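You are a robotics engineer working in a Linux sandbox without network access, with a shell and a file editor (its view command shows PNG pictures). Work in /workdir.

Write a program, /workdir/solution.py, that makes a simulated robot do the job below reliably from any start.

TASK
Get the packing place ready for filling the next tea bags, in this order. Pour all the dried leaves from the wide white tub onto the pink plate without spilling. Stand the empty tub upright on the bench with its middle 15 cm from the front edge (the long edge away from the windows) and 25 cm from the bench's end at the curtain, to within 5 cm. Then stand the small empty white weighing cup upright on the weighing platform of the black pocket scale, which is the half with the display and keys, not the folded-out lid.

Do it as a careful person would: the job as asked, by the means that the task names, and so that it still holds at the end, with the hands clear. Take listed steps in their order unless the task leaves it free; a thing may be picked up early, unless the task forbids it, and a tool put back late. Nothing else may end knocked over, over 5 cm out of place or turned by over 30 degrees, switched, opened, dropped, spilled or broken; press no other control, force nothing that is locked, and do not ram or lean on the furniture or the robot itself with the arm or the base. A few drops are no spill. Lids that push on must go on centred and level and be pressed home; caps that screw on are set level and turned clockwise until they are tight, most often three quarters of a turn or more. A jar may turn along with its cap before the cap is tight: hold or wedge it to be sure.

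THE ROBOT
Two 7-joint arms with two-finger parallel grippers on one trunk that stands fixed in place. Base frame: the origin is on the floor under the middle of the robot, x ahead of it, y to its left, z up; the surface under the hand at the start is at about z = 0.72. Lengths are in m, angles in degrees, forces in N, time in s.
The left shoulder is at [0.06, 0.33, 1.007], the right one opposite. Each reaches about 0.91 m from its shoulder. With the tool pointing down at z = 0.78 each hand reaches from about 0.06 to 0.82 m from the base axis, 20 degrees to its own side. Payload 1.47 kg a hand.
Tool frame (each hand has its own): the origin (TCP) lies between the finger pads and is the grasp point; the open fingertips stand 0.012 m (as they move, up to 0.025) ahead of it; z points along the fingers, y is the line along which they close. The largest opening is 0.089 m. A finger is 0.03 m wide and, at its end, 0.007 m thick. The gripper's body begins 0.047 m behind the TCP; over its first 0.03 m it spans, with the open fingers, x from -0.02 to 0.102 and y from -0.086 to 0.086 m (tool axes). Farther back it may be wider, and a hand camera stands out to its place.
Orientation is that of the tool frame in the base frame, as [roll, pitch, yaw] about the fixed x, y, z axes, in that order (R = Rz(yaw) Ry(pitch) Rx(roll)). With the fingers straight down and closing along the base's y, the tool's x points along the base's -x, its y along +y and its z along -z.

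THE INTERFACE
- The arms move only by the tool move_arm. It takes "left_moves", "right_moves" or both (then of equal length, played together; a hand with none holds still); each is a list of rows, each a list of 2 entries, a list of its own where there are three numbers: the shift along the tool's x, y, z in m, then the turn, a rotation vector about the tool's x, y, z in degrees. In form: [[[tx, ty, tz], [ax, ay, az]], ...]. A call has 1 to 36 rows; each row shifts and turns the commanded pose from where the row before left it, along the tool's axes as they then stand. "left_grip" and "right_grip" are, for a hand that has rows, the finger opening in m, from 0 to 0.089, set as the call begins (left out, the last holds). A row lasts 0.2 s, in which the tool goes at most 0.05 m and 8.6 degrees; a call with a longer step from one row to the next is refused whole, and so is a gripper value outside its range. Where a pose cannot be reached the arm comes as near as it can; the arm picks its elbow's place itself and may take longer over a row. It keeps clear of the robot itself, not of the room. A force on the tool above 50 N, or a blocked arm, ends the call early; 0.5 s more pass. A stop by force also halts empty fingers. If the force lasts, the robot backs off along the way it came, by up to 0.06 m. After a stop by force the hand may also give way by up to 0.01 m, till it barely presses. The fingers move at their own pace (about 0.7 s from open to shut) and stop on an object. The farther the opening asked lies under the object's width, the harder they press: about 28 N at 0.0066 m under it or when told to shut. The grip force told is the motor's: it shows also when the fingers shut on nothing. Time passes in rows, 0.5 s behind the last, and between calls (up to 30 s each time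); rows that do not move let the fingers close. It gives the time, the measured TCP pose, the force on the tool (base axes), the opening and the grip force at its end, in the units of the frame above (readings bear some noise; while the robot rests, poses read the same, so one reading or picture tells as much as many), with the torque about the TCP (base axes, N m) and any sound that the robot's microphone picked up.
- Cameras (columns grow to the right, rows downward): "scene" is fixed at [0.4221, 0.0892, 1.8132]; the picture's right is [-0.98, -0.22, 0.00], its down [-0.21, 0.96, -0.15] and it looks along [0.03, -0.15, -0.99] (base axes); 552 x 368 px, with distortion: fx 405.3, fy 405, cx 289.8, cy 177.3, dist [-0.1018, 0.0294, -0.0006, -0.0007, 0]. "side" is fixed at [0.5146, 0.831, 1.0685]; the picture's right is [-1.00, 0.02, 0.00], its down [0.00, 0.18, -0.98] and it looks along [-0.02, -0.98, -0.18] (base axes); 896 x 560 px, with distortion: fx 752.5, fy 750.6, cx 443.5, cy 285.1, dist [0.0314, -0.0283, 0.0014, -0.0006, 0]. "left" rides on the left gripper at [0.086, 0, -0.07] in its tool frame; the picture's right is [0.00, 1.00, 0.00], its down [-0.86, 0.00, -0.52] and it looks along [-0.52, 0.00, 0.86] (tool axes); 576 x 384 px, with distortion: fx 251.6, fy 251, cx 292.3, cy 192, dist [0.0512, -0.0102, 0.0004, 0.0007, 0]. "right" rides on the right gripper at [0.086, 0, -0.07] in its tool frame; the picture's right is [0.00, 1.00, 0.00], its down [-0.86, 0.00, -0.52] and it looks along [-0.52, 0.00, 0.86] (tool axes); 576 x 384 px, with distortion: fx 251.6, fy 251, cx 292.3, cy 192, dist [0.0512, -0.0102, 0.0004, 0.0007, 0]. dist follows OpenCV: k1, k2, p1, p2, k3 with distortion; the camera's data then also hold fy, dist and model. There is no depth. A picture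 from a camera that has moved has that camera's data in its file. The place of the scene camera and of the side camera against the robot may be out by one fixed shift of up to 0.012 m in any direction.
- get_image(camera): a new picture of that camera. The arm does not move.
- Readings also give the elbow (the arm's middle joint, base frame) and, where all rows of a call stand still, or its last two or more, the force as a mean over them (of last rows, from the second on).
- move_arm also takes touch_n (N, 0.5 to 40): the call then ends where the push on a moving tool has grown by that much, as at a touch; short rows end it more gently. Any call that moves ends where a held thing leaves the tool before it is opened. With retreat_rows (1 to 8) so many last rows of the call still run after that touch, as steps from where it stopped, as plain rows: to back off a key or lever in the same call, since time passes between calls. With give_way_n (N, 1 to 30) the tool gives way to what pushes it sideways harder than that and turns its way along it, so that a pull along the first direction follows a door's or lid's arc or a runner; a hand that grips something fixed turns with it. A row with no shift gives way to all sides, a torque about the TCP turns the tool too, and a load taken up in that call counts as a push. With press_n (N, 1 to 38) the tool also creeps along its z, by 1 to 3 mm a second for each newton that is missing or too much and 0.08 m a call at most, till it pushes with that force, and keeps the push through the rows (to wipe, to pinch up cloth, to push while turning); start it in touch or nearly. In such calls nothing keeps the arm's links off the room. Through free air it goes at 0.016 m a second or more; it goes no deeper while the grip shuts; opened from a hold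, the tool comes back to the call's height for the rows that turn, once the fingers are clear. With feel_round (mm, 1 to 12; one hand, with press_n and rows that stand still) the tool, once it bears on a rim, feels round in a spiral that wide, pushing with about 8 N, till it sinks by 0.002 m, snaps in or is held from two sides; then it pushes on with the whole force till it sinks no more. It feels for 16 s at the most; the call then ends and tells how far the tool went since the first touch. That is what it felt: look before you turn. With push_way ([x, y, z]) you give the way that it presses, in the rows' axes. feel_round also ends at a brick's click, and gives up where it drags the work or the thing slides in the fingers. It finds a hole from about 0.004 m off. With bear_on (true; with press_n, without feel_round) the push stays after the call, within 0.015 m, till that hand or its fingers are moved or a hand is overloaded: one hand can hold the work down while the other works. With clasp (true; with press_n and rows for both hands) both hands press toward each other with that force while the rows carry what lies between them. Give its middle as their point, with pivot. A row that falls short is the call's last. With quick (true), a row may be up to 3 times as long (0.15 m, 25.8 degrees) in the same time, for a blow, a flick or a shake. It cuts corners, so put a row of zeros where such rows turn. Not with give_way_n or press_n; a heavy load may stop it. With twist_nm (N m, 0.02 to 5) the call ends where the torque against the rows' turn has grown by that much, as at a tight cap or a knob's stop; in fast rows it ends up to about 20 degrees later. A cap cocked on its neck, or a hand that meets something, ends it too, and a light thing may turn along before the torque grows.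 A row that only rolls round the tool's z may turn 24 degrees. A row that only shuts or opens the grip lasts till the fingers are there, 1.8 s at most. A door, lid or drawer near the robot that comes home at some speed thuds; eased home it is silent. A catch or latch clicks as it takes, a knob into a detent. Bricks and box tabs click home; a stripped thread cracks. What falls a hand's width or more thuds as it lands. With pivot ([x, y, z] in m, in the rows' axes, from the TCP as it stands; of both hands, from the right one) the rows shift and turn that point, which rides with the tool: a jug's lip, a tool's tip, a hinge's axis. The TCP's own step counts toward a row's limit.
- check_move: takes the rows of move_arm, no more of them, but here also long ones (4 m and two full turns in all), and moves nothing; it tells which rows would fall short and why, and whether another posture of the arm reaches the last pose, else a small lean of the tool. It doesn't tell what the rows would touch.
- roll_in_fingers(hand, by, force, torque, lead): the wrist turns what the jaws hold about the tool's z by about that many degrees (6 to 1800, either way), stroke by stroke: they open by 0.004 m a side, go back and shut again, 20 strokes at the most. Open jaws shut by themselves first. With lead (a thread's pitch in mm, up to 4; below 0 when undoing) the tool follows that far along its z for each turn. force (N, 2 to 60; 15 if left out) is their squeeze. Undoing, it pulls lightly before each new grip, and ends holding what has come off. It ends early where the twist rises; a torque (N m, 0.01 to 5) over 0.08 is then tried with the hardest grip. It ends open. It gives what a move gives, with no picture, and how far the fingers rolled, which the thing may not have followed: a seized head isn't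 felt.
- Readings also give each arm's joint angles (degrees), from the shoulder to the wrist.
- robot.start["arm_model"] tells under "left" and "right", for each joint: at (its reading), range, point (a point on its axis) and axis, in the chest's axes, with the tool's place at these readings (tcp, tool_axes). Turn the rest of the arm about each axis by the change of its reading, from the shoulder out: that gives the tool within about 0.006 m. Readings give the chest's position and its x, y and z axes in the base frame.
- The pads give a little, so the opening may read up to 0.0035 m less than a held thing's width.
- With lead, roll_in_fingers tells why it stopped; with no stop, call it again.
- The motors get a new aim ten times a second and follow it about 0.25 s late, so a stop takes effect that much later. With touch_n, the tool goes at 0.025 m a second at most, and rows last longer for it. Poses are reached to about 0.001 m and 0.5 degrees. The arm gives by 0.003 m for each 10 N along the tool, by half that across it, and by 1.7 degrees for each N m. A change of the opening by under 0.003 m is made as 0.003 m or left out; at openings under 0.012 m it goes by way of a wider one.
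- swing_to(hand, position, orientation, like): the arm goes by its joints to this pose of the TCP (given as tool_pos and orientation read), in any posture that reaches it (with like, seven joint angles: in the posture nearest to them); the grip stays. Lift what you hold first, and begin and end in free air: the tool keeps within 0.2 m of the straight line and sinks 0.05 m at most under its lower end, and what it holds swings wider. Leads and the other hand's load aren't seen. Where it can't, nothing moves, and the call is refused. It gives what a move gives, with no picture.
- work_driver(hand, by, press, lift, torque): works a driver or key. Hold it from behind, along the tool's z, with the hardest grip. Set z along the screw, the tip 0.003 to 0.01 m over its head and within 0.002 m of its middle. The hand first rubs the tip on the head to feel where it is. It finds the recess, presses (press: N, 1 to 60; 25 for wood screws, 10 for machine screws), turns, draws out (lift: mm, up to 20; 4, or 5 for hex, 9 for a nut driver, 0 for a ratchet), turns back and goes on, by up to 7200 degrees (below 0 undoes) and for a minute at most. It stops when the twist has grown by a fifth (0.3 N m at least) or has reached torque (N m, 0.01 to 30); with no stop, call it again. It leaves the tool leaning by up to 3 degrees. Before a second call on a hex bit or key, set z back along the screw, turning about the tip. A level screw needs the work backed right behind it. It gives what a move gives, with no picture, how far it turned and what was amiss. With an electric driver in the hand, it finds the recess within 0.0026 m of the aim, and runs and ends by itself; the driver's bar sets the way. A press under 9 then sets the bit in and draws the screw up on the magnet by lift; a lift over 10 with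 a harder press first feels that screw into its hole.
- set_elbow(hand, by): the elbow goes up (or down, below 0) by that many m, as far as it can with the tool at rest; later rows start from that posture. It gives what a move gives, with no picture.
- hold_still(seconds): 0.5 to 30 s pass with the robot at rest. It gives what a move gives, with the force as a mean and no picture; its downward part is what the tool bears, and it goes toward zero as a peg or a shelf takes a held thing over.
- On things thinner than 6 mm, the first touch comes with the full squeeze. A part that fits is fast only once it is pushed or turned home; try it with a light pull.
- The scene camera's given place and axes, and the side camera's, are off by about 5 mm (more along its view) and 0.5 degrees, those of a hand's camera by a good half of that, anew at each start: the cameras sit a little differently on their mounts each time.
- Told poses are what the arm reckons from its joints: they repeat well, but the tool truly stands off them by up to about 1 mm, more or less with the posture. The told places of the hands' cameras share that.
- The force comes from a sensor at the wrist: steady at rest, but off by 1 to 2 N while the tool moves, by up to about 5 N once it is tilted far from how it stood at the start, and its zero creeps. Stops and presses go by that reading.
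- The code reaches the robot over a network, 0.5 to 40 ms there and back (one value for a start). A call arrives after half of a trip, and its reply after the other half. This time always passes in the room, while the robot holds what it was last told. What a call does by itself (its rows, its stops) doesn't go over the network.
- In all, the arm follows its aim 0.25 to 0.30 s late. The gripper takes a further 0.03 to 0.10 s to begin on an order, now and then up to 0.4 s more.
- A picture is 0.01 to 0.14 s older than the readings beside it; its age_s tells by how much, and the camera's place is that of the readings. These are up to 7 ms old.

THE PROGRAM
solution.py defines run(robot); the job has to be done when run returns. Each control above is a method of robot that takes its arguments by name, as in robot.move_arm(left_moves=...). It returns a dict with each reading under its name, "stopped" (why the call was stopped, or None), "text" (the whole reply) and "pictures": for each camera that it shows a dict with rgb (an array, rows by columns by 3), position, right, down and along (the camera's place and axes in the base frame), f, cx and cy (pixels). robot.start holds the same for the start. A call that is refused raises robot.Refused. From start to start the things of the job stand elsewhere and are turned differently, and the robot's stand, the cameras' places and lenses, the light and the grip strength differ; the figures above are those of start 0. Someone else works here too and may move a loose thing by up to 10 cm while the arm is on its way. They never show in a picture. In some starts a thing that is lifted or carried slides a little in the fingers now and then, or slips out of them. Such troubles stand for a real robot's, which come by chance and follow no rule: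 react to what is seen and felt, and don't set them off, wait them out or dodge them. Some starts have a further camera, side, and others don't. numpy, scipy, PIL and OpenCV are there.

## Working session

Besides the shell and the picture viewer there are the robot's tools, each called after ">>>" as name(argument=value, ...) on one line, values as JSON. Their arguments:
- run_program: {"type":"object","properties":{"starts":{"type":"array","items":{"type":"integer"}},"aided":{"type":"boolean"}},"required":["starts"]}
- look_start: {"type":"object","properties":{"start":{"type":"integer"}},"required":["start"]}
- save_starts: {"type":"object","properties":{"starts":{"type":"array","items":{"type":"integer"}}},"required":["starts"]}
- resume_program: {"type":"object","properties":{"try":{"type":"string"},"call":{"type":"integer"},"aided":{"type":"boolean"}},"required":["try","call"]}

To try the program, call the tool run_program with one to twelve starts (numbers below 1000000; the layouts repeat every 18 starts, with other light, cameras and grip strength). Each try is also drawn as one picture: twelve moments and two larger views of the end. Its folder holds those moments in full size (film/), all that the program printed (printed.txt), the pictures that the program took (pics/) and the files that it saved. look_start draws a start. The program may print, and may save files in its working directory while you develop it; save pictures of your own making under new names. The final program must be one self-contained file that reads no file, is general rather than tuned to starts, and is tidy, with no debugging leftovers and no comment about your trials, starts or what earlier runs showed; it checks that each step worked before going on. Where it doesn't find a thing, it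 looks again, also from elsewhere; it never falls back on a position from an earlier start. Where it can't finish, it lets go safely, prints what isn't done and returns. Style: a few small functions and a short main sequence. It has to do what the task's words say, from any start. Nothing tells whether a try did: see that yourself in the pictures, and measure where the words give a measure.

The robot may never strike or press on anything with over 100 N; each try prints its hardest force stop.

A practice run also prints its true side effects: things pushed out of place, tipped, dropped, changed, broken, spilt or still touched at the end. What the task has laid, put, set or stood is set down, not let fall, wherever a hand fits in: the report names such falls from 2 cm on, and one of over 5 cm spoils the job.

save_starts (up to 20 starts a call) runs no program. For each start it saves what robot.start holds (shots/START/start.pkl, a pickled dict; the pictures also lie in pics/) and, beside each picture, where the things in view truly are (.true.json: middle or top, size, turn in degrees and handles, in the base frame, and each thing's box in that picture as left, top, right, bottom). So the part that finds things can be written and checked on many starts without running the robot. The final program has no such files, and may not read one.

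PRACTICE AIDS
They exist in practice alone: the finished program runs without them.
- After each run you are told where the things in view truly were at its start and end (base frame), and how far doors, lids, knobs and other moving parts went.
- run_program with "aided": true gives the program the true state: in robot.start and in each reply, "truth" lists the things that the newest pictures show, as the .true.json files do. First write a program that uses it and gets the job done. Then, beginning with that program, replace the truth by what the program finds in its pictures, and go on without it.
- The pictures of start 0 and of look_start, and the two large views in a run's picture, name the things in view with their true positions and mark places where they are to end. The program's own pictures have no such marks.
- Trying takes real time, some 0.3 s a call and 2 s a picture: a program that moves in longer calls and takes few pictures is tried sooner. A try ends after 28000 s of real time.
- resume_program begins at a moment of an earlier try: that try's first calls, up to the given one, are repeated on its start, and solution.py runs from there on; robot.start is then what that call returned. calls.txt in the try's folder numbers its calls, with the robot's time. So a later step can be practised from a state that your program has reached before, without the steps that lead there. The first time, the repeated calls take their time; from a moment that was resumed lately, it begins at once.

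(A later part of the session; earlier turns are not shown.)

```bash
cd /workdir && cat main.py
```

```text
"""Pour the tub's leaves onto the plate, stand the tub at its place, stand the cup on the scale.

The left hand does the tub and the right hand the cup. Each thing is found by fitting its
outline to a picture. Poses are 4x4 matrices in the base frame; that of a thing is at its foot.
"""
from collections import namedtuple
from contextlib import suppress

import cv2
import numpy as np
from scipy.spatial.transform import Rotation

UP = np.array([0.0, 0.0, 1.0])
BENCH = 0.72
SHOULDERS = {"left": np.array([0.06, 0.33, 1.007]), "right": np.array([0.06, -0.33, 1.007])}
OPEN = 0.089
LIFT = 0.045
TRIES = 5
POUR = "pour the leaves onto the plate"
STAND_TUB = "stand the tub at its place"
STAND_CUP = "stand the cup on the scale"


class Trouble(Exception):
    """A step did not work."""


# ---------------------------------------------------------------- geometry

def heading(degrees):
    angle = np.radians(degrees)
    return np.stack([np.cos(angle), np.sin(angle), 0 * angle], -1)


def turn(axis, degrees):
    return Rotation.from_rotvec(np.multiply(axis, degrees), degrees=True).as_matrix()


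def aim(bearing, lean):
    """Tool axes with the fingers down, leaning towards a bearing, the camera on the upper side."""
    return turn(UP, bearing) @ turn([0, 1, 0], -lean) @ np.diag([1.0, -1.0, -1.0])


def frame(position, axes=np.eye(3)):
    pose = np.eye(4)
    pose[:3, :3], pose[:3, 3] = axes, position
    return pose


def shifted(pose, by):
    return frame(pose[:3, 3] + by, pose[:3, :3])


def placed(pose, points):
    return points @ pose[:3, :3].T + pose[:3, 3]


def apart(a, b):
    """Level distance between two poses."""
    return np.linalg.norm(a[:2, 3] - b[:2, 3])


# ---------------------------------------------------------------- the things' outlines

# Points along the upper and lower edge, the way outwards, and how the colour inside differs.
Outline = namedtuple("Outline", "top foot out tint")
WHITER, BLUER, LIGHTER = np.array([0, 0, 2.5]), np.array([-4, 0, 4]), np.array([1, 1, 1])
RING = heading(np.arange(0, 360, 7.5))


def round_outline(rim, foot, height, tint):
    return Outline(rim * RING + height * UP, foot * RING, RING, np.tile(tint, (len(RING), 1)))


def box_outline(xs, ys, zs, count, tint, sides=(0, 1, 2, 3)):
    corners = np.array([[xs[0], ys[0], 0], [xs[1], ys[0], 0], [xs[1], ys[1], 0], [xs[0], ys[1], 0]])
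    along = np.arange(1, count + 1)[:, None] / (count + 1)
    edge = np.vstack([corners[i] + along * (corners[(i + 1) % 4] - corners[i]) for i in sides])
    out = np.repeat(heading(90.0 * np.array(sides) - 90), count, axis=0)
    return Outline(edge + zs[1] * UP, edge + zs[0] * UP, out, np.tile(tint, (len(edge), 1)))


TUB = round_outline(0.059, 0.047, 0.056, WHITER)
CUP = round_outline(0.029, 0.022, 0.036, WHITER)
PLATE = round_outline(0.134, 0.09, 0.021, 2 * WHITER)
CORNER = box_outline((0, 0.3), (-0.3, 0), (0, 0), 24, -WHITER, sides=(2, 3))
# Case with lid, keys and display, measured from the middle of the weighing platform.
SCALE = Outline(*map(np.vstack, zip(
    box_outline((-0.031, 0.087), (-0.056, 0.030), (0, 0.0135), 9, BLUER),
    box_outline((0.011, 0.024), (-0.053, -0.034), (0.012, 0.012), 2, LIGHTER),
    box_outline((-0.023, 0.003), (-0.050, -0.038), (0.012, 0.012), 2, -LIGHTER))))
SCALE_END_FOR_END = frame([0.056, -0.026, 0], turn(UP, 180))
PLATFORM_HEIGHT = 0.018


# ---------------------------------------------------------------- seeing

def pixels(pic, points):
    axes = np.array([pic["right"], pic["down"], pic["along"]])
    x, y, z = np.moveaxis((points - pic["position"]) @ axes.T, -1, 0)
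    x, y = x / np.maximum(z, 1e-3), y / np.maximum(z, 1e-3)
    k1, k2, p1, p2, k3 = pic.get("dist", np.zeros(5))
    r2 = np.minimum(x * x + y * y, 2.2)
    gain = 1 + r2 * (k1 + r2 * (k2 + r2 * k3))
    u = pic["cx"] + pic["f"] * (x * gain + 2 * p1 * x * y + p2 * (r2 + 2 * x * x))
    v = pic["cy"] + pic.get("fy", pic["f"]) * (y * gain + 2 * p2 * x * y + p1 * (r2 + 2 * y * y))
    return np.stack([u, v], -1).round().astype(np.int32)


def take_picture(robot, camera):
    """A picture with its log colours, which are NaN wherever nothing is to be read."""
    pic = dict(robot.get_image(camera=camera)["pictures"][camera])
    pic["log"] = np.log(cv2.GaussianBlur(pic["rgb"].astype(np.float32), (0, 0), 0.8) + 12)
    pic["log"][[0, -1]] = pic["log"][:, [0, -1]] = np.nan
    return pic


def hide(pic, points):
    cv2.fillConvexPoly(pic["log"], cv2.convexHull(pixels(pic, points)), (np.nan,) * 3)


def hide_thing(pic, outline, pose):
    hide(pic, placed(pose, np.vstack([outline.top, outline.foot]) * [1.08, 1.08, 1]))


def colours(pic, points):
    u, v = np.moveaxis(pixels(pic, points), -1, 0)
    rows, columns, _ = pic["log"].shape
    return pic["log"][v.clip(0, rows - 1), u.clip(0, columns - 1)]


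def agreement(pic, outline, places, axes, margin):
    """For each pose, how much of the outline shows as an edge in the picture (1 is all)."""
    side = outline.top - outline.foot
    normal = outline.out * side[:, 2:] - UP * (side * outline.out).sum(1, keepdims=True)
    eye = (pic["position"] - places)[:, None] @ axes
    side_shows = ((eye - outline.top) * normal).sum(-1, keepdims=True) > 0
    edge = np.where(side_shows, outline.foot, outline.top) @ axes.swapaxes(1, 2) + places[:, None]
    out = margin * outline.out @ axes.swapaxes(1, 2)
    contrast = np.tanh(((colours(pic, edge - out) - colours(pic, edge + out)) * outline.tint).sum(-1))
    return np.nansum(contrast, 1) / np.maximum(np.isfinite(contrast).sum(1), 0.6 * len(outline.top))


def fit(pic, outline, pose, shifts, turns=(0, 0, 0), step=0.006):
    """Search from coarse to fine around a pose; gives the best pose and its agreement."""
    size = np.linalg.norm(outline.top, axis=1).mean()
    spans, tolerance = np.r_[shifts, np.radians(turns) * size], step / 2
    while step > 0.0003:
        ticks = [np.arange(-n, n + 1) * step for n in np.ceil(spans / step - 1e-6)]
        grid = np.stack(np.meshgrid(*ticks), -1).reshape(-1, 6)
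        places = pose[:3, 3] + grid[:, :3]
        axes = Rotation.from_rotvec(grid[:, 3:] / size).as_matrix() @ pose[:3, :3]
        best = agreement(pic, outline, places, axes, max(0.8 * step, 0.001)).argmax()
        pose, spans, step = frame(places[best], axes[best]), np.minimum(spans, 1.5 * step), step / 2
    return pose, agreement(pic, outline, pose[None, :3, 3], pose[None, :3, :3], tolerance)[0]


def find_standing(pic, outline, near=None):
    """The upright tub or cup, anywhere on the bench or close up near a pose; None if not seen."""
    if near is None:
        pose, score = fit(pic, outline, frame([0.55, -0.08, BENCH]), (0.38, 0.55, 0))
    else:
        pose, score = fit(pic, outline, near, (0.12, 0.12, 0.012))
    return pose if score > 0.8 else None


def find_plate(pic):
    pose, score = fit(pic, PLATE, frame([0.75, 0.0, BENCH]), (0.25, 0.4, 0), step=0.012)
    return pose if score > 0.6 else None


def find_corner(pic):
    """Where the dark bench's front edge meets its end at the curtain, on the robot's left."""
    pose, score = fit(pic, CORNER, frame([0.33, 0.4, BENCH]), (0.14, 0.2, 0), (0, 0, 3), step=0.012)
    return pose if score > 0.6 else None


def fit_scale(pic, near):
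    return fit(pic, SCALE, near, (0.012, 0.012, 0.012), (0, 0, 8))


def find_scale(pic):
    """The scale, if its keys and display tell its weighing half clearly from its lid."""
    rough = fit(pic, SCALE, frame([0.68, -0.15, BENCH]), (0.33, 0.3, 0), (0, 0, 180), step=0.012)[0]
    fits = fit_scale(pic, rough), fit_scale(pic, rough @ SCALE_END_FOR_END)
    (_, worse), (pose, score) = sorted(fits, key=lambda result: result[1])
    return pose if score > max(0.6, worse + 0.12) else None


def leaves_in(pic, tub):
    """Whether anything leaf green shows through the tub's mouth."""
    mouth = np.vstack([RING * radius for radius in np.arange(0.002, 0.048, 0.002)]) + TUB.top[0] * UP
    green = colours(pic, placed(tub, mouth)) @ [0, 1, -1]
    return np.sum(green > np.nanpercentile(green, 25) + 0.15) >= 2


# ---------------------------------------------------------------- moving

class Arm:
    def __init__(self, robot, hand):
        self.robot, self.hand, self.reading = robot, hand, robot.start
        self.outward = 1 if hand == "left" else -1
        self.taken_at = None

    @property
    def pose(self):
        axes = Rotation.from_euler("xyz", self.reading[self.hand + "_orientation"], degrees=True)
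        return frame(self.reading[self.hand + "_tool_pos"], axes.as_matrix())

    @property
    def width(self):
        return self.reading[self.hand + "_gripper_width"]

    @property
    def holding(self):
        return self.reading[self.hand + "_grasp_force"] > 1.0 and self.width > 0.002

    def rows(self, poses, step, angle):
        rows, now = [], self.pose
        for pose in poses:
            axes, shift = now[:3, :3], pose[:3, 3] - now[:3, 3]
            spin = Rotation.from_matrix(axes.T @ pose[:3, :3]).as_rotvec(degrees=True)
            count = int(max(np.linalg.norm(shift) / step, np.linalg.norm(spin) / angle)) + 1
            for i in range(count):
                rows.append([(shift @ axes @ turn(spin, i / count) / count).tolist(), (spin / count).tolist()])
            now = pose
        return rows

    def go(self, *poses, step=0.03, angle=6, touch=None):
        """Move straight through the poses; gives whether it ended early at a touch of that force."""
        rows, options = self.rows(poses, step, angle), {"touch_n": touch} if touch else {}
        for i in range(0, len(rows), 36):
            held = self.holding
            self.reading = self.robot.move_arm(**{self.hand + "_moves": rows[i:i + 36]}, **options)
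            stopped = self.reading["stopped"]
            if held and not self.holding:
                raise Trouble("the held thing slipped out of the fingers")
            if stopped and touch and "asked" in stopped:
                return True
            if stopped:
                raise Trouble(stopped)
        if np.linalg.norm(self.pose[:3, 3] - poses[-1][:3, 3]) > 0.008:
            raise Trouble(f"the {self.hand} arm fell short")
        return False

    def swing(self, pose):
        """Go through free air, into the posture with the elbow up and the wrist unwound."""
        wrist = placed(pose, np.array([-0.076, 0, -0.247])) - SHOULDERS[self.hand]
        bearing, yaw = np.degrees([np.arctan2(wrist[1], wrist[0]), np.arctan2(pose[0, 1], -pose[1, 1])])
        like = [-self.outward * bearing, 20, 0, 110, 0, 30, self.outward * (yaw - bearing)]
        angles = Rotation.from_matrix(pose[:3, :3]).as_euler("xyz", degrees=True)
        try:
            self.reading = self.robot.swing_to(hand=self.hand, position=pose[:3, 3].tolist(),
                                               orientation=angles.tolist(), like=like)
        except self.robot.Refused:
            self.go(pose)
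        if self.reading["stopped"]:
            raise Trouble(self.reading["stopped"])

    def grip(self, width):
        self.reading = self.robot.move_arm(**{self.hand + "_moves": [[[0, 0, 0], [0, 0, 0]]],
                                              self.hand + "_grip": width})

    def raise_elbow(self):
        with suppress(self.robot.Refused):
            self.reading = self.robot.set_elbow(hand=self.hand, by=0.2)

    def rise(self, height=BENCH + 0.17):
        if self.pose[2, 3] < height - 0.01:
            self.go(shifted(self.pose, UP * (height - self.pose[2, 3])))

    def park(self):
        self.rise()
        self.swing(frame([0.40, 0.46 * self.outward, 1.05], aim(0, 20)))

    def look(self):
        """A picture from the hand's camera, with the fingers masked out."""
        pic = take_picture(self.robot, self.hand)
        finger = np.array([[x, y, z] for x in (-0.017, 0.017)
                           for y, z in ((-0.001, 0), (0.01, 0), (-0.001, -0.07), (0.03, -0.07))])
        finger += [0, self.width / 2, 0.027 - 0.15 * self.width]
        for side in (-1, 1):
            hide(pic, placed(self.pose, finger * [1, side, 1]))
        return pic

    def seek(self, name, finder, views):
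        """Look from one view after another, last through the scene camera, till the thing is found."""
        self.rise()
        for x, y, z, lean in views:
            self.swing(frame([x, y * self.outward, z], aim(0, lean)))
            pose = finder(self.look())
            if pose is not None:
                return pose
        self.park()
        pose = finder(take_picture(self.robot, "scene"))
        if pose is None:
            raise Trouble(f"the {name} was not found")
        return pose


# Tool places (y towards the hand's own side) and leans for looking at the bench's front and back.
FRONT_VIEWS = [(0.44, 0.12, 1.12, 10), (0.42, -0.08, 1.05, 15), (0.40, 0.32, 1.05, 15), (0.60, 0.05, 1.08, 25)]
BACK_VIEWS = [(0.62, 0.08, 1.05, 32), (0.68, 0.0, 1.0, 35), (0.48, 0.1, 1.0, 28)]


def close_in(arm, outline, foot, grasp_at):
    """Come down on a standing thing in stages, aiming anew at each; gives its pose at the grasp."""
    stages, stage = (0.09, 0.04, 0.0), 0
    for _ in range(12):
        grasp = grasp_at(foot)
        if stage == 2 and arm.go(grasp, step=0.01, touch=4):
            stage = 0
            arm.go(shifted(arm.pose, UP * stages[0]))
        elif stage < 2:
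            arm.go(shifted(grasp, UP * stages[stage]))
        seen = find_standing(arm.look(), outline, foot)
        if seen is None:
            break
        moved, foot = apart(seen, foot), seen
        if stage == 2 and moved < 0.007:
            return foot
        if stage == 2:
            arm.go(shifted(arm.pose, UP * stages[1]))
        stage = stage + 1 if moved < 0.007 else int(moved < 0.02)
    raise Trouble("the thing to be picked up is not where it was seen")


def lift(arm, outline, foot, width):
    """Close on a thing and lift it; gives how it lies in the tool's frame."""
    held, arm.taken_at = np.linalg.inv(arm.pose) @ foot, arm.pose
    arm.grip(width)
    if not arm.holding:
        raise Trouble("the fingers closed on nothing")
    arm.go(shifted(arm.pose, UP * LIFT), step=0.015)
    return see_held(arm, outline, held)[0]


def see_held(arm, outline, held):
    """How a held thing lies in the tool's frame now, and the picture; a deep slide is a trouble."""
    pic = arm.look()
    pose, score = fit(pic, outline, arm.pose @ held, (0.012, 0.012, 0.012), (12, 12, 0) if outline is TUB else (0, 0, 0))
    if score < 0.65:
        return held, pic
    if (arm.pose @ held - pose)[2, 3] > 0.009:
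        raise Trouble("the held thing is sliding out of the fingers")
    return np.linalg.inv(arm.pose) @ pose, pic


def set_down(arm, height):
    """Lower the hand to about this height, till the held thing bears; let go and draw back."""
    arm.go(shifted(arm.pose, UP * (height - 0.02 - arm.pose[2, 3])), step=0.0025, touch=2)
    arm.grip(min(arm.width + 0.03, OPEN))
    arm.go(shifted(arm.pose, UP * 0.04 - 0.04 * arm.pose[:3, 2]), step=0.008)


def let_go(arm):
    """Set a held thing down where it was taken, or else where the hand gets to, and clear the hand."""
    if arm.holding:
        drawn_back = shifted(arm.pose, UP * 0.015 - arm.pose[:3, 2] * [0.1, 0.1, 0])
        with suppress(Trouble):
            arm.go(drawn_back, shifted(arm.taken_at, UP * LIFT), step=0.015, angle=4)
    if arm.holding:
        set_down(arm, arm.taken_at[2, 3])
    arm.rise()


# ---------------------------------------------------------------- the tub

# The rim is pinched at one side, the fingers along the wall; the leaves leave on the other side.
PINCH_BEARING = -58
PINCH_SIDE, POUR_AXIS = heading(PINCH_BEARING), heading(PINCH_BEARING - 90)
PINCH = frame(0.0565 * PINCH_SIDE + 0.055 * UP, turn(POUR_AXIS, -15) @ aim(PINCH_BEARING + 90, 0))
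LIP = -0.059 * PINCH_SIDE + 0.056 * UP


def pinch_at(foot):
    return frame([*foot[:2, 3], BENCH]) @ PINCH


def pouring_pose(plate, tilt):
    """The tool's pose at a tilt of the tub: the lip comes in low over the plate as the tub tips."""
    back = (SHOULDERS["left"] - plate[:3, 3]) * [1, 1, 0]
    lip = plate[:3, 3] + back / np.linalg.norm(back) * np.interp(
        tilt, [20, 40, 50, 60, 70], [0.22, 0.11, 0.07, 0.04, 0.01])
    lip[2] = BENCH + np.interp(tilt, [20, 50, 70, 100, 110, 120, 130], [0.1, 0.08, 0.06, 0.055, 0.06, 0.08, 0.12])
    axes = turn(POUR_AXIS, tilt)
    return frame(lip - axes @ LIP, axes) @ PINCH


def pick_tub(arm):
    foot = arm.seek("tub", lambda pic: find_standing(pic, TUB), FRONT_VIEWS)
    arm.swing(shifted(pinch_at(foot), UP * 0.13))
    arm.grip(0.045)
    return lift(arm, TUB, close_in(arm, TUB, foot, pinch_at), 0)


def tip(arm, plate):
    """Tip the tub slowly past level over the plate, and back whatever happens."""
    try:
        for tilts, angle in (((30, 40, 50, 60), 4), ((70, 80, 90), 2), ((100, 110, 120, 125), 1.5)):
            arm.raise_elbow()
            arm.go(*[pouring_pose(plate, tilt) for tilt in tilts], step=0.02, angle=angle)
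    finally:
        reached = np.degrees(np.arccos(np.clip(arm.pose[2, :3] @ PINCH[2, :3], -1, 1)))
        arm.go(*[pouring_pose(plate, tilt) for tilt in range(120, 10, -10) if tilt < reached + 5], angle=5)


def pour(arm, held, plate):
    """Pour the held tub out onto the plate, till it is seen to be empty."""
    arm.go(pouring_pose(plate, 20), step=0.025, angle=4)
    held, pic = see_held(arm, TUB, held)
    hide_thing(pic, TUB, arm.pose @ held)
    if fit(pic, PLATE, plate, (0.012, 0.012, 0), step=0.012)[1] < 0.2:
        raise Trouble("the plate is not where it was seen")
    for _ in range(3):
        tip(arm, plate)
        held, pic = see_held(arm, TUB, held)
        if not leaves_in(pic, arm.pose @ held):
            return
    raise Trouble("leaves stay in the tub")


def stand_tub(arm, goal):
    arm.go(shifted(pinch_at(goal), UP * LIFT))
    set_down(arm, pinch_at(goal)[2, 3])
    foot = find_standing(arm.look(), TUB, goal)
    if foot is None or apart(foot, goal) > 0.025:
        raise Trouble("the tub does not stand at its place")


def tub_job(arm, to_do):
    plate = arm.seek("plate", find_plate, BACK_VIEWS) if POUR in to_do else None
    goal = arm.seek("bench's corner", find_corner, FRONT_VIEWS) @ frame([0.15, -0.25, 0])
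    held = pick_tub(arm)
    if POUR in to_do:
        pour(arm, held, plate)
        to_do.remove(POUR)
    stand_tub(arm, goal)
    to_do.remove(STAND_TUB)


# ---------------------------------------------------------------- the cup

CUP_GRIP = 0.054  # A little under the rim's width: a light squeeze for a thin cup.
APPROACH = -35    # Coming in from the left keeps the wrist away from the tall sack.


def stretch(pose):
    """How far the right wrist has to be from its shoulder for this pose of the tool."""
    back = pose[:3, 3] - 0.247 * pose[:3, 2] - SHOULDERS["right"]
    along = back @ pose[:3, 2]
    return np.hypot(along, np.linalg.norm(back - along * pose[:3, 2]) - 0.076)


def cup_grasp(foot, lean):
    """The grasp of a cup with its foot at this point, from a bearing that the arm reaches with ease."""
    def strain(option):
        bearing, pose = option
        cramped, far = 0.30 - stretch(shifted(pose, UP * 0.1)), stretch(pose) - 0.642
        return abs(bearing - APPROACH) + 1e4 * max(cramped, far, 0)
    return min(((bearing, frame(foot + 0.031 * UP - 0.004 * heading(bearing), aim(bearing, lean)))
                for bearing in range(0, -140, -5)), key=strain)[1]


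def resting_point(pose, scale):
    """The point under a pose at which a cup would stand: on the scale or on the bench."""
    local = (np.linalg.inv(scale) @ pose)[:2, 3]
    on_scale = np.all((SCALE.top.min(0)[:2] < local) & (local < SCALE.top.max(0)[:2]))
    return np.array([*pose[:2, 3], BENCH + on_scale * PLATFORM_HEIGHT])


def lean_for(scale):
    """The least lean of the hand with which it reaches the platform."""
    platform = resting_point(scale, scale)
    return next((lean for lean in (35, 45) if stretch(cup_grasp(platform, lean)) < 0.625), 60)


def pick_cup(arm, scale, lean):
    def grasp_at(foot):
        return cup_grasp(resting_point(foot, scale), lean)
    foot = arm.seek("cup", lambda pic: find_standing(pic, CUP), FRONT_VIEWS)
    arm.swing(shifted(grasp_at(foot), UP * 0.13))
    arm.grip(OPEN)
    return lift(arm, CUP, close_in(arm, CUP, foot, grasp_at), CUP_GRIP)


def see_scale(pic, scale, cup):
    """The scale's pose in a close picture in which the cup hides part of it."""
    hide_thing(pic, CUP, cup)
    scale, score = fit_scale(pic, scale)
    if score < 0.7:
        raise Trouble("the scale is not where it was seen")
    return scale


def stand_cup(arm, held, scale, lean):
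    """Carry the cup to the scale, looking at both on the way in, and stand it on the platform."""
    above = UP * (LIFT - PLATFORM_HEIGHT)
    for short, step in ((0.11, 0.02), (0.06, 0.008)):
        way_point = resting_point(scale, scale) + above - short * heading(APPROACH)
        arm.go(cup_grasp(way_point, lean), step=step, angle=4)
        held, pic = see_held(arm, CUP, held)
        scale = see_scale(pic, scale, arm.pose @ held)
    pose = cup_grasp(resting_point(scale, scale), lean)
    pose = shifted(pose, (scale - pose @ held)[:3, 3] * [1, 1, 0])
    arm.go(shifted(pose, above), step=0.005, angle=2)
    set_down(arm, pose[2, 3])
    pic = arm.look()
    cup = find_standing(pic, CUP, shifted(scale, UP * PLATFORM_HEIGHT))
    if cup is None or apart(cup, see_scale(pic, scale, cup)) > 0.008:
        raise Trouble("the cup does not stand on the platform")


def cup_job(arm, to_do):
    scale = arm.seek("scale", find_scale, BACK_VIEWS)
    lean = lean_for(scale)
    held = pick_cup(arm, scale, lean)
    stand_cup(arm, held, scale, lean)
    to_do.remove(STAND_CUP)


# ---------------------------------------------------------------- the whole job

def persist(job, arm, to_do):
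    """Do a job; after a trouble, let go safely and begin it again with a fresh look."""
    for tries_left in reversed(range(TRIES)):
        try:
            return job(arm, to_do)
        except (Trouble, arm.robot.Refused):
            let_go(arm)
            if not tries_left:
                raise


def run(robot):
    left, right = Arm(robot, "left"), Arm(robot, "right")
    to_do = [POUR, STAND_TUB, STAND_CUP]
    try:
        right.park()
        persist(tub_job, left, to_do)
        left.park()
        persist(cup_job, right, to_do)
        right.rise()
    except (Trouble, robot.Refused) as problem:
        print(f"Stopped: {problem}. Not done: {'; '.join(to_do) or 'raise the hand'}.")
```

```bash
cd /workdir && cat harness.py && cat rep.py && cat off.py && ls runs | tail -20
```

```text
# ================= development harness (not part of the final program)
import pickle as _pk, traceback as _tb, sys as _sys
_LOG, _TH, _OUT = [], {}, []
_NAMES = {id(v): k for k, v in list(globals().items()) if isinstance(v, Outline)}
_JOB = {'leaf tub': 'tub', 'weighing cup': 'cup', 'plastic plate': 'plate', 'scale platform': 'scale'}
def _where():
    return '>'.join(f.name for f in _tb.extract_stack()[:-2] if f.filename == _where.__code__.co_filename and not f.name.startswith('_') and f.name not in ('run', '<lambda>', '<genexpr>', '<module>', 'take_picture', 'call', 'persist', 'tub_job', 'cup_job'))
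def _truth(r):
    for t in (r.get('truth') or []):
        n = t['name']
        if n in _JOB:
            c = lambda t: np.array(t.get('centre', t.get('top')))
            a = _TH.get(n)
            if a is None or np.linalg.norm(c(a) - c(t)) > 0.0015 or a.get('tilt') != t.get('tilt'):
                _OUT.append('      TRUE %s %s yaw %s tilt %s' % (_JOB[n], c(t), t['yaw'], t.get('tilt')))
        _TH[n] = t
class _Proxy:
    def __init__(s, robot): s._r = robot; s.start = robot.start; s.Refused = robot.Refused; s._last = robot.start; s._n = 0; _truth(robot.start)
    def __getattr__(s, name):
        def call(**kw):
            w = _where(); s._n += 1
            try: r = getattr(s._r, name)(**kw)
            except s.Refused as e:
                _OUT.append('%d %s %s REFUSED %s' % (s._n, w, name, e)); raise
            if name == 'get_image':
                _OUT.append('%d %s pic#%d' % (s._n, w, len(_LOG))); _truth(r); c = kw['camera']; h = c if c in ('left', 'right') else 'left'
                ax = Rotation.from_euler('xyz', s._last[h + '_orientation'], degrees=True).as_matrix()
                _LOG.append(dict(tag=w, cam=c, pic=r['pictures'][c], pose=frame(s._last[h + '_tool_pos'], ax), width=s._last[h + '_gripper_width'], truth=dict(_TH), fits=[], t=s._last['time']))
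            elif name != 'check_move':
                s._last = r; h = kw.get('hand') or ('left' if 'left_moves' in kw else 'right')
                _OUT.append('%d %s t%.1f %s p%s q%s F%s w%s g%s %s %s' % (s._n, w, r['time'], h[0], r[h + '_tool_pos'], np.round(r[h + '_joint angles']).astype(int).tolist(), r[h + '_wrist_force'], r[h + '_gripper_width'], r[h + '_grasp_force'], r['stopped'] or '', r.get('sound') or r.get('sounds') or ''))
            return r
        return call
_fit = fit
def fit(pic, outline, *a, **k):
    pose, score = _fit(pic, outline, *a, **k); n = _NAMES.get(id(outline), '?')
    _LOG[-1]['fits'].append((n, pose, score))
    _OUT.append('      fit %s %s tilt %.0f yaw %.0f score %.2f' % (n, pose[:3, 3].round(4), np.degrees(np.arccos(min(1, pose[2, 2]))), np.degrees(np.arctan2(pose[1, 0], pose[0, 0])), score))
    return pose, score
_init = Trouble.__init__
def _tinit(s, *a): _init(s, *a); _OUT.append('   TROUBLE %s %s' % (_where(), a))
Trouble.__init__ = _tinit
_run = run
def run(robot):
    try: _run(_Proxy(robot))
    except Exception:
        _OUT.append(_tb.format_exc()); raise
    finally:
        for l in _LOG: l['pic'] = {k: v for k, v in l['pic'].items()}
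        _pk.dump(_LOG, open('log.pkl', 'wb')); open('out.txt', 'w').write('\n'.join(_OUT) + '\n')
import sys,glob,pickle,re,numpy as np
np.set_printoptions(suppress=True)
c=lambda t:np.array(t.get('centre',t.get('top')))
for d in sorted(glob.glob('runs/%s*'%sys.argv[1]),key=lambda d:int(d.split('start')[1])):
    try:L=pickle.load(open(d+'/log.pkl','rb'))
    except Exception: print(d,'no log');continue
    out=open(d+'/out.txt').read();T=L[-1]['truth'];s=d[5:]+' L%d'%(int(d.split('start')[1])%18)
    if 'leaf tub' in T:
        b=c(T['packing bench']);s+=' tub%s cup%s'%(np.round((c(T['leaf tub'])-b-[-0.205,0.41,0])[:2]*1000).astype(int),np.round((c(T['weighing cup'])-c(T['scale platform']))*1000).astype(int))
        for n,cam,tags in(('leaf tub','left',('pick_tub>see_held','pour>see_held')),('weighing cup','right',('pick_cup>see_held','stand_cup>see_held'))):
            h=[np.linalg.inv(l['pose'])[:3]@np.r_[c(l['truth'][n]),1] for l in L if 'see_held' in l['tag'] and l['cam']==cam]
            if h: s+=' slide %d'%max(np.linalg.norm(x-h[0])*1000 for x in h)
    best={}
    for l in L:
        for n in {f[0] for f in l['fits']}:
            k=n+('h' if 'see_held' in l['tag'] and n!='SCALE' else '');best[k]=min(best.get(k,1),max(f[2] for f in l['fits'] if f[0]==n))
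    s+=' '+' '.join('%s%.2f'%(k[:2]+k[-1].islower()*'h',v) for k,v in sorted(best.items()))
    print(s,'t%d'%L[-1]['t'])
    for l in out.split('\n'):
        if 'TROUBLE' in l or 'REFUSED' in l or 'Error' in l: print('     ',l[:170])
from main import *
import glob,pickle
np.set_printoptions(suppress=True,precision=3,linewidth=200)
class R0:
    def __init__(s,l): s.l=l;e=Rotation.from_matrix(l['pose'][:3,:3]).as_euler('xyz',degrees=True);s.start={h+k:v for h in('left','right') for k,v in(('_orientation',e),('_tool_pos',l['pose'][:3,3]),('_gripper_width',l['width']))}
    def get_image(s,camera): return {'pictures':{camera:s.l['pic']}}
def picof(l): return Arm(R0(l),l['cam']).look() if l['cam'] in('left','right') else take_picture(R0(l),l['cam'])
def runs(pat):
    for d in sorted(glob.glob('runs/'+pat)):
        try: yield d[5:],pickle.load(open(d+'/log.pkl','rb'))
        except FileNotFoundError: pass
def tr(l,n): t=l['truth'][n];return np.array(t.get('centre',t.get('top')))
008_start13
009_start13
010_start13
011_start3
012_start10
012_start13
012_start9
013_start100
013_start101
013_start102
013_start103
013_start104
013_start105
013_start106
013_start107
013_start108
013_start109
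013_start110
013_start111
014_start104
```

```bash
cd /workdir && sed -i 's/step=0.012)\[1\] < 0.2:/step=0.012)[1] < 0.33:/' main.py && grep -n "0.33:" main.py && cat main.py harness.py > solution.py
```

```text
413:    if fit(pic, PLATE, plate, (0.012, 0.012, 0), step=0.012)[1] < 0.33:
```

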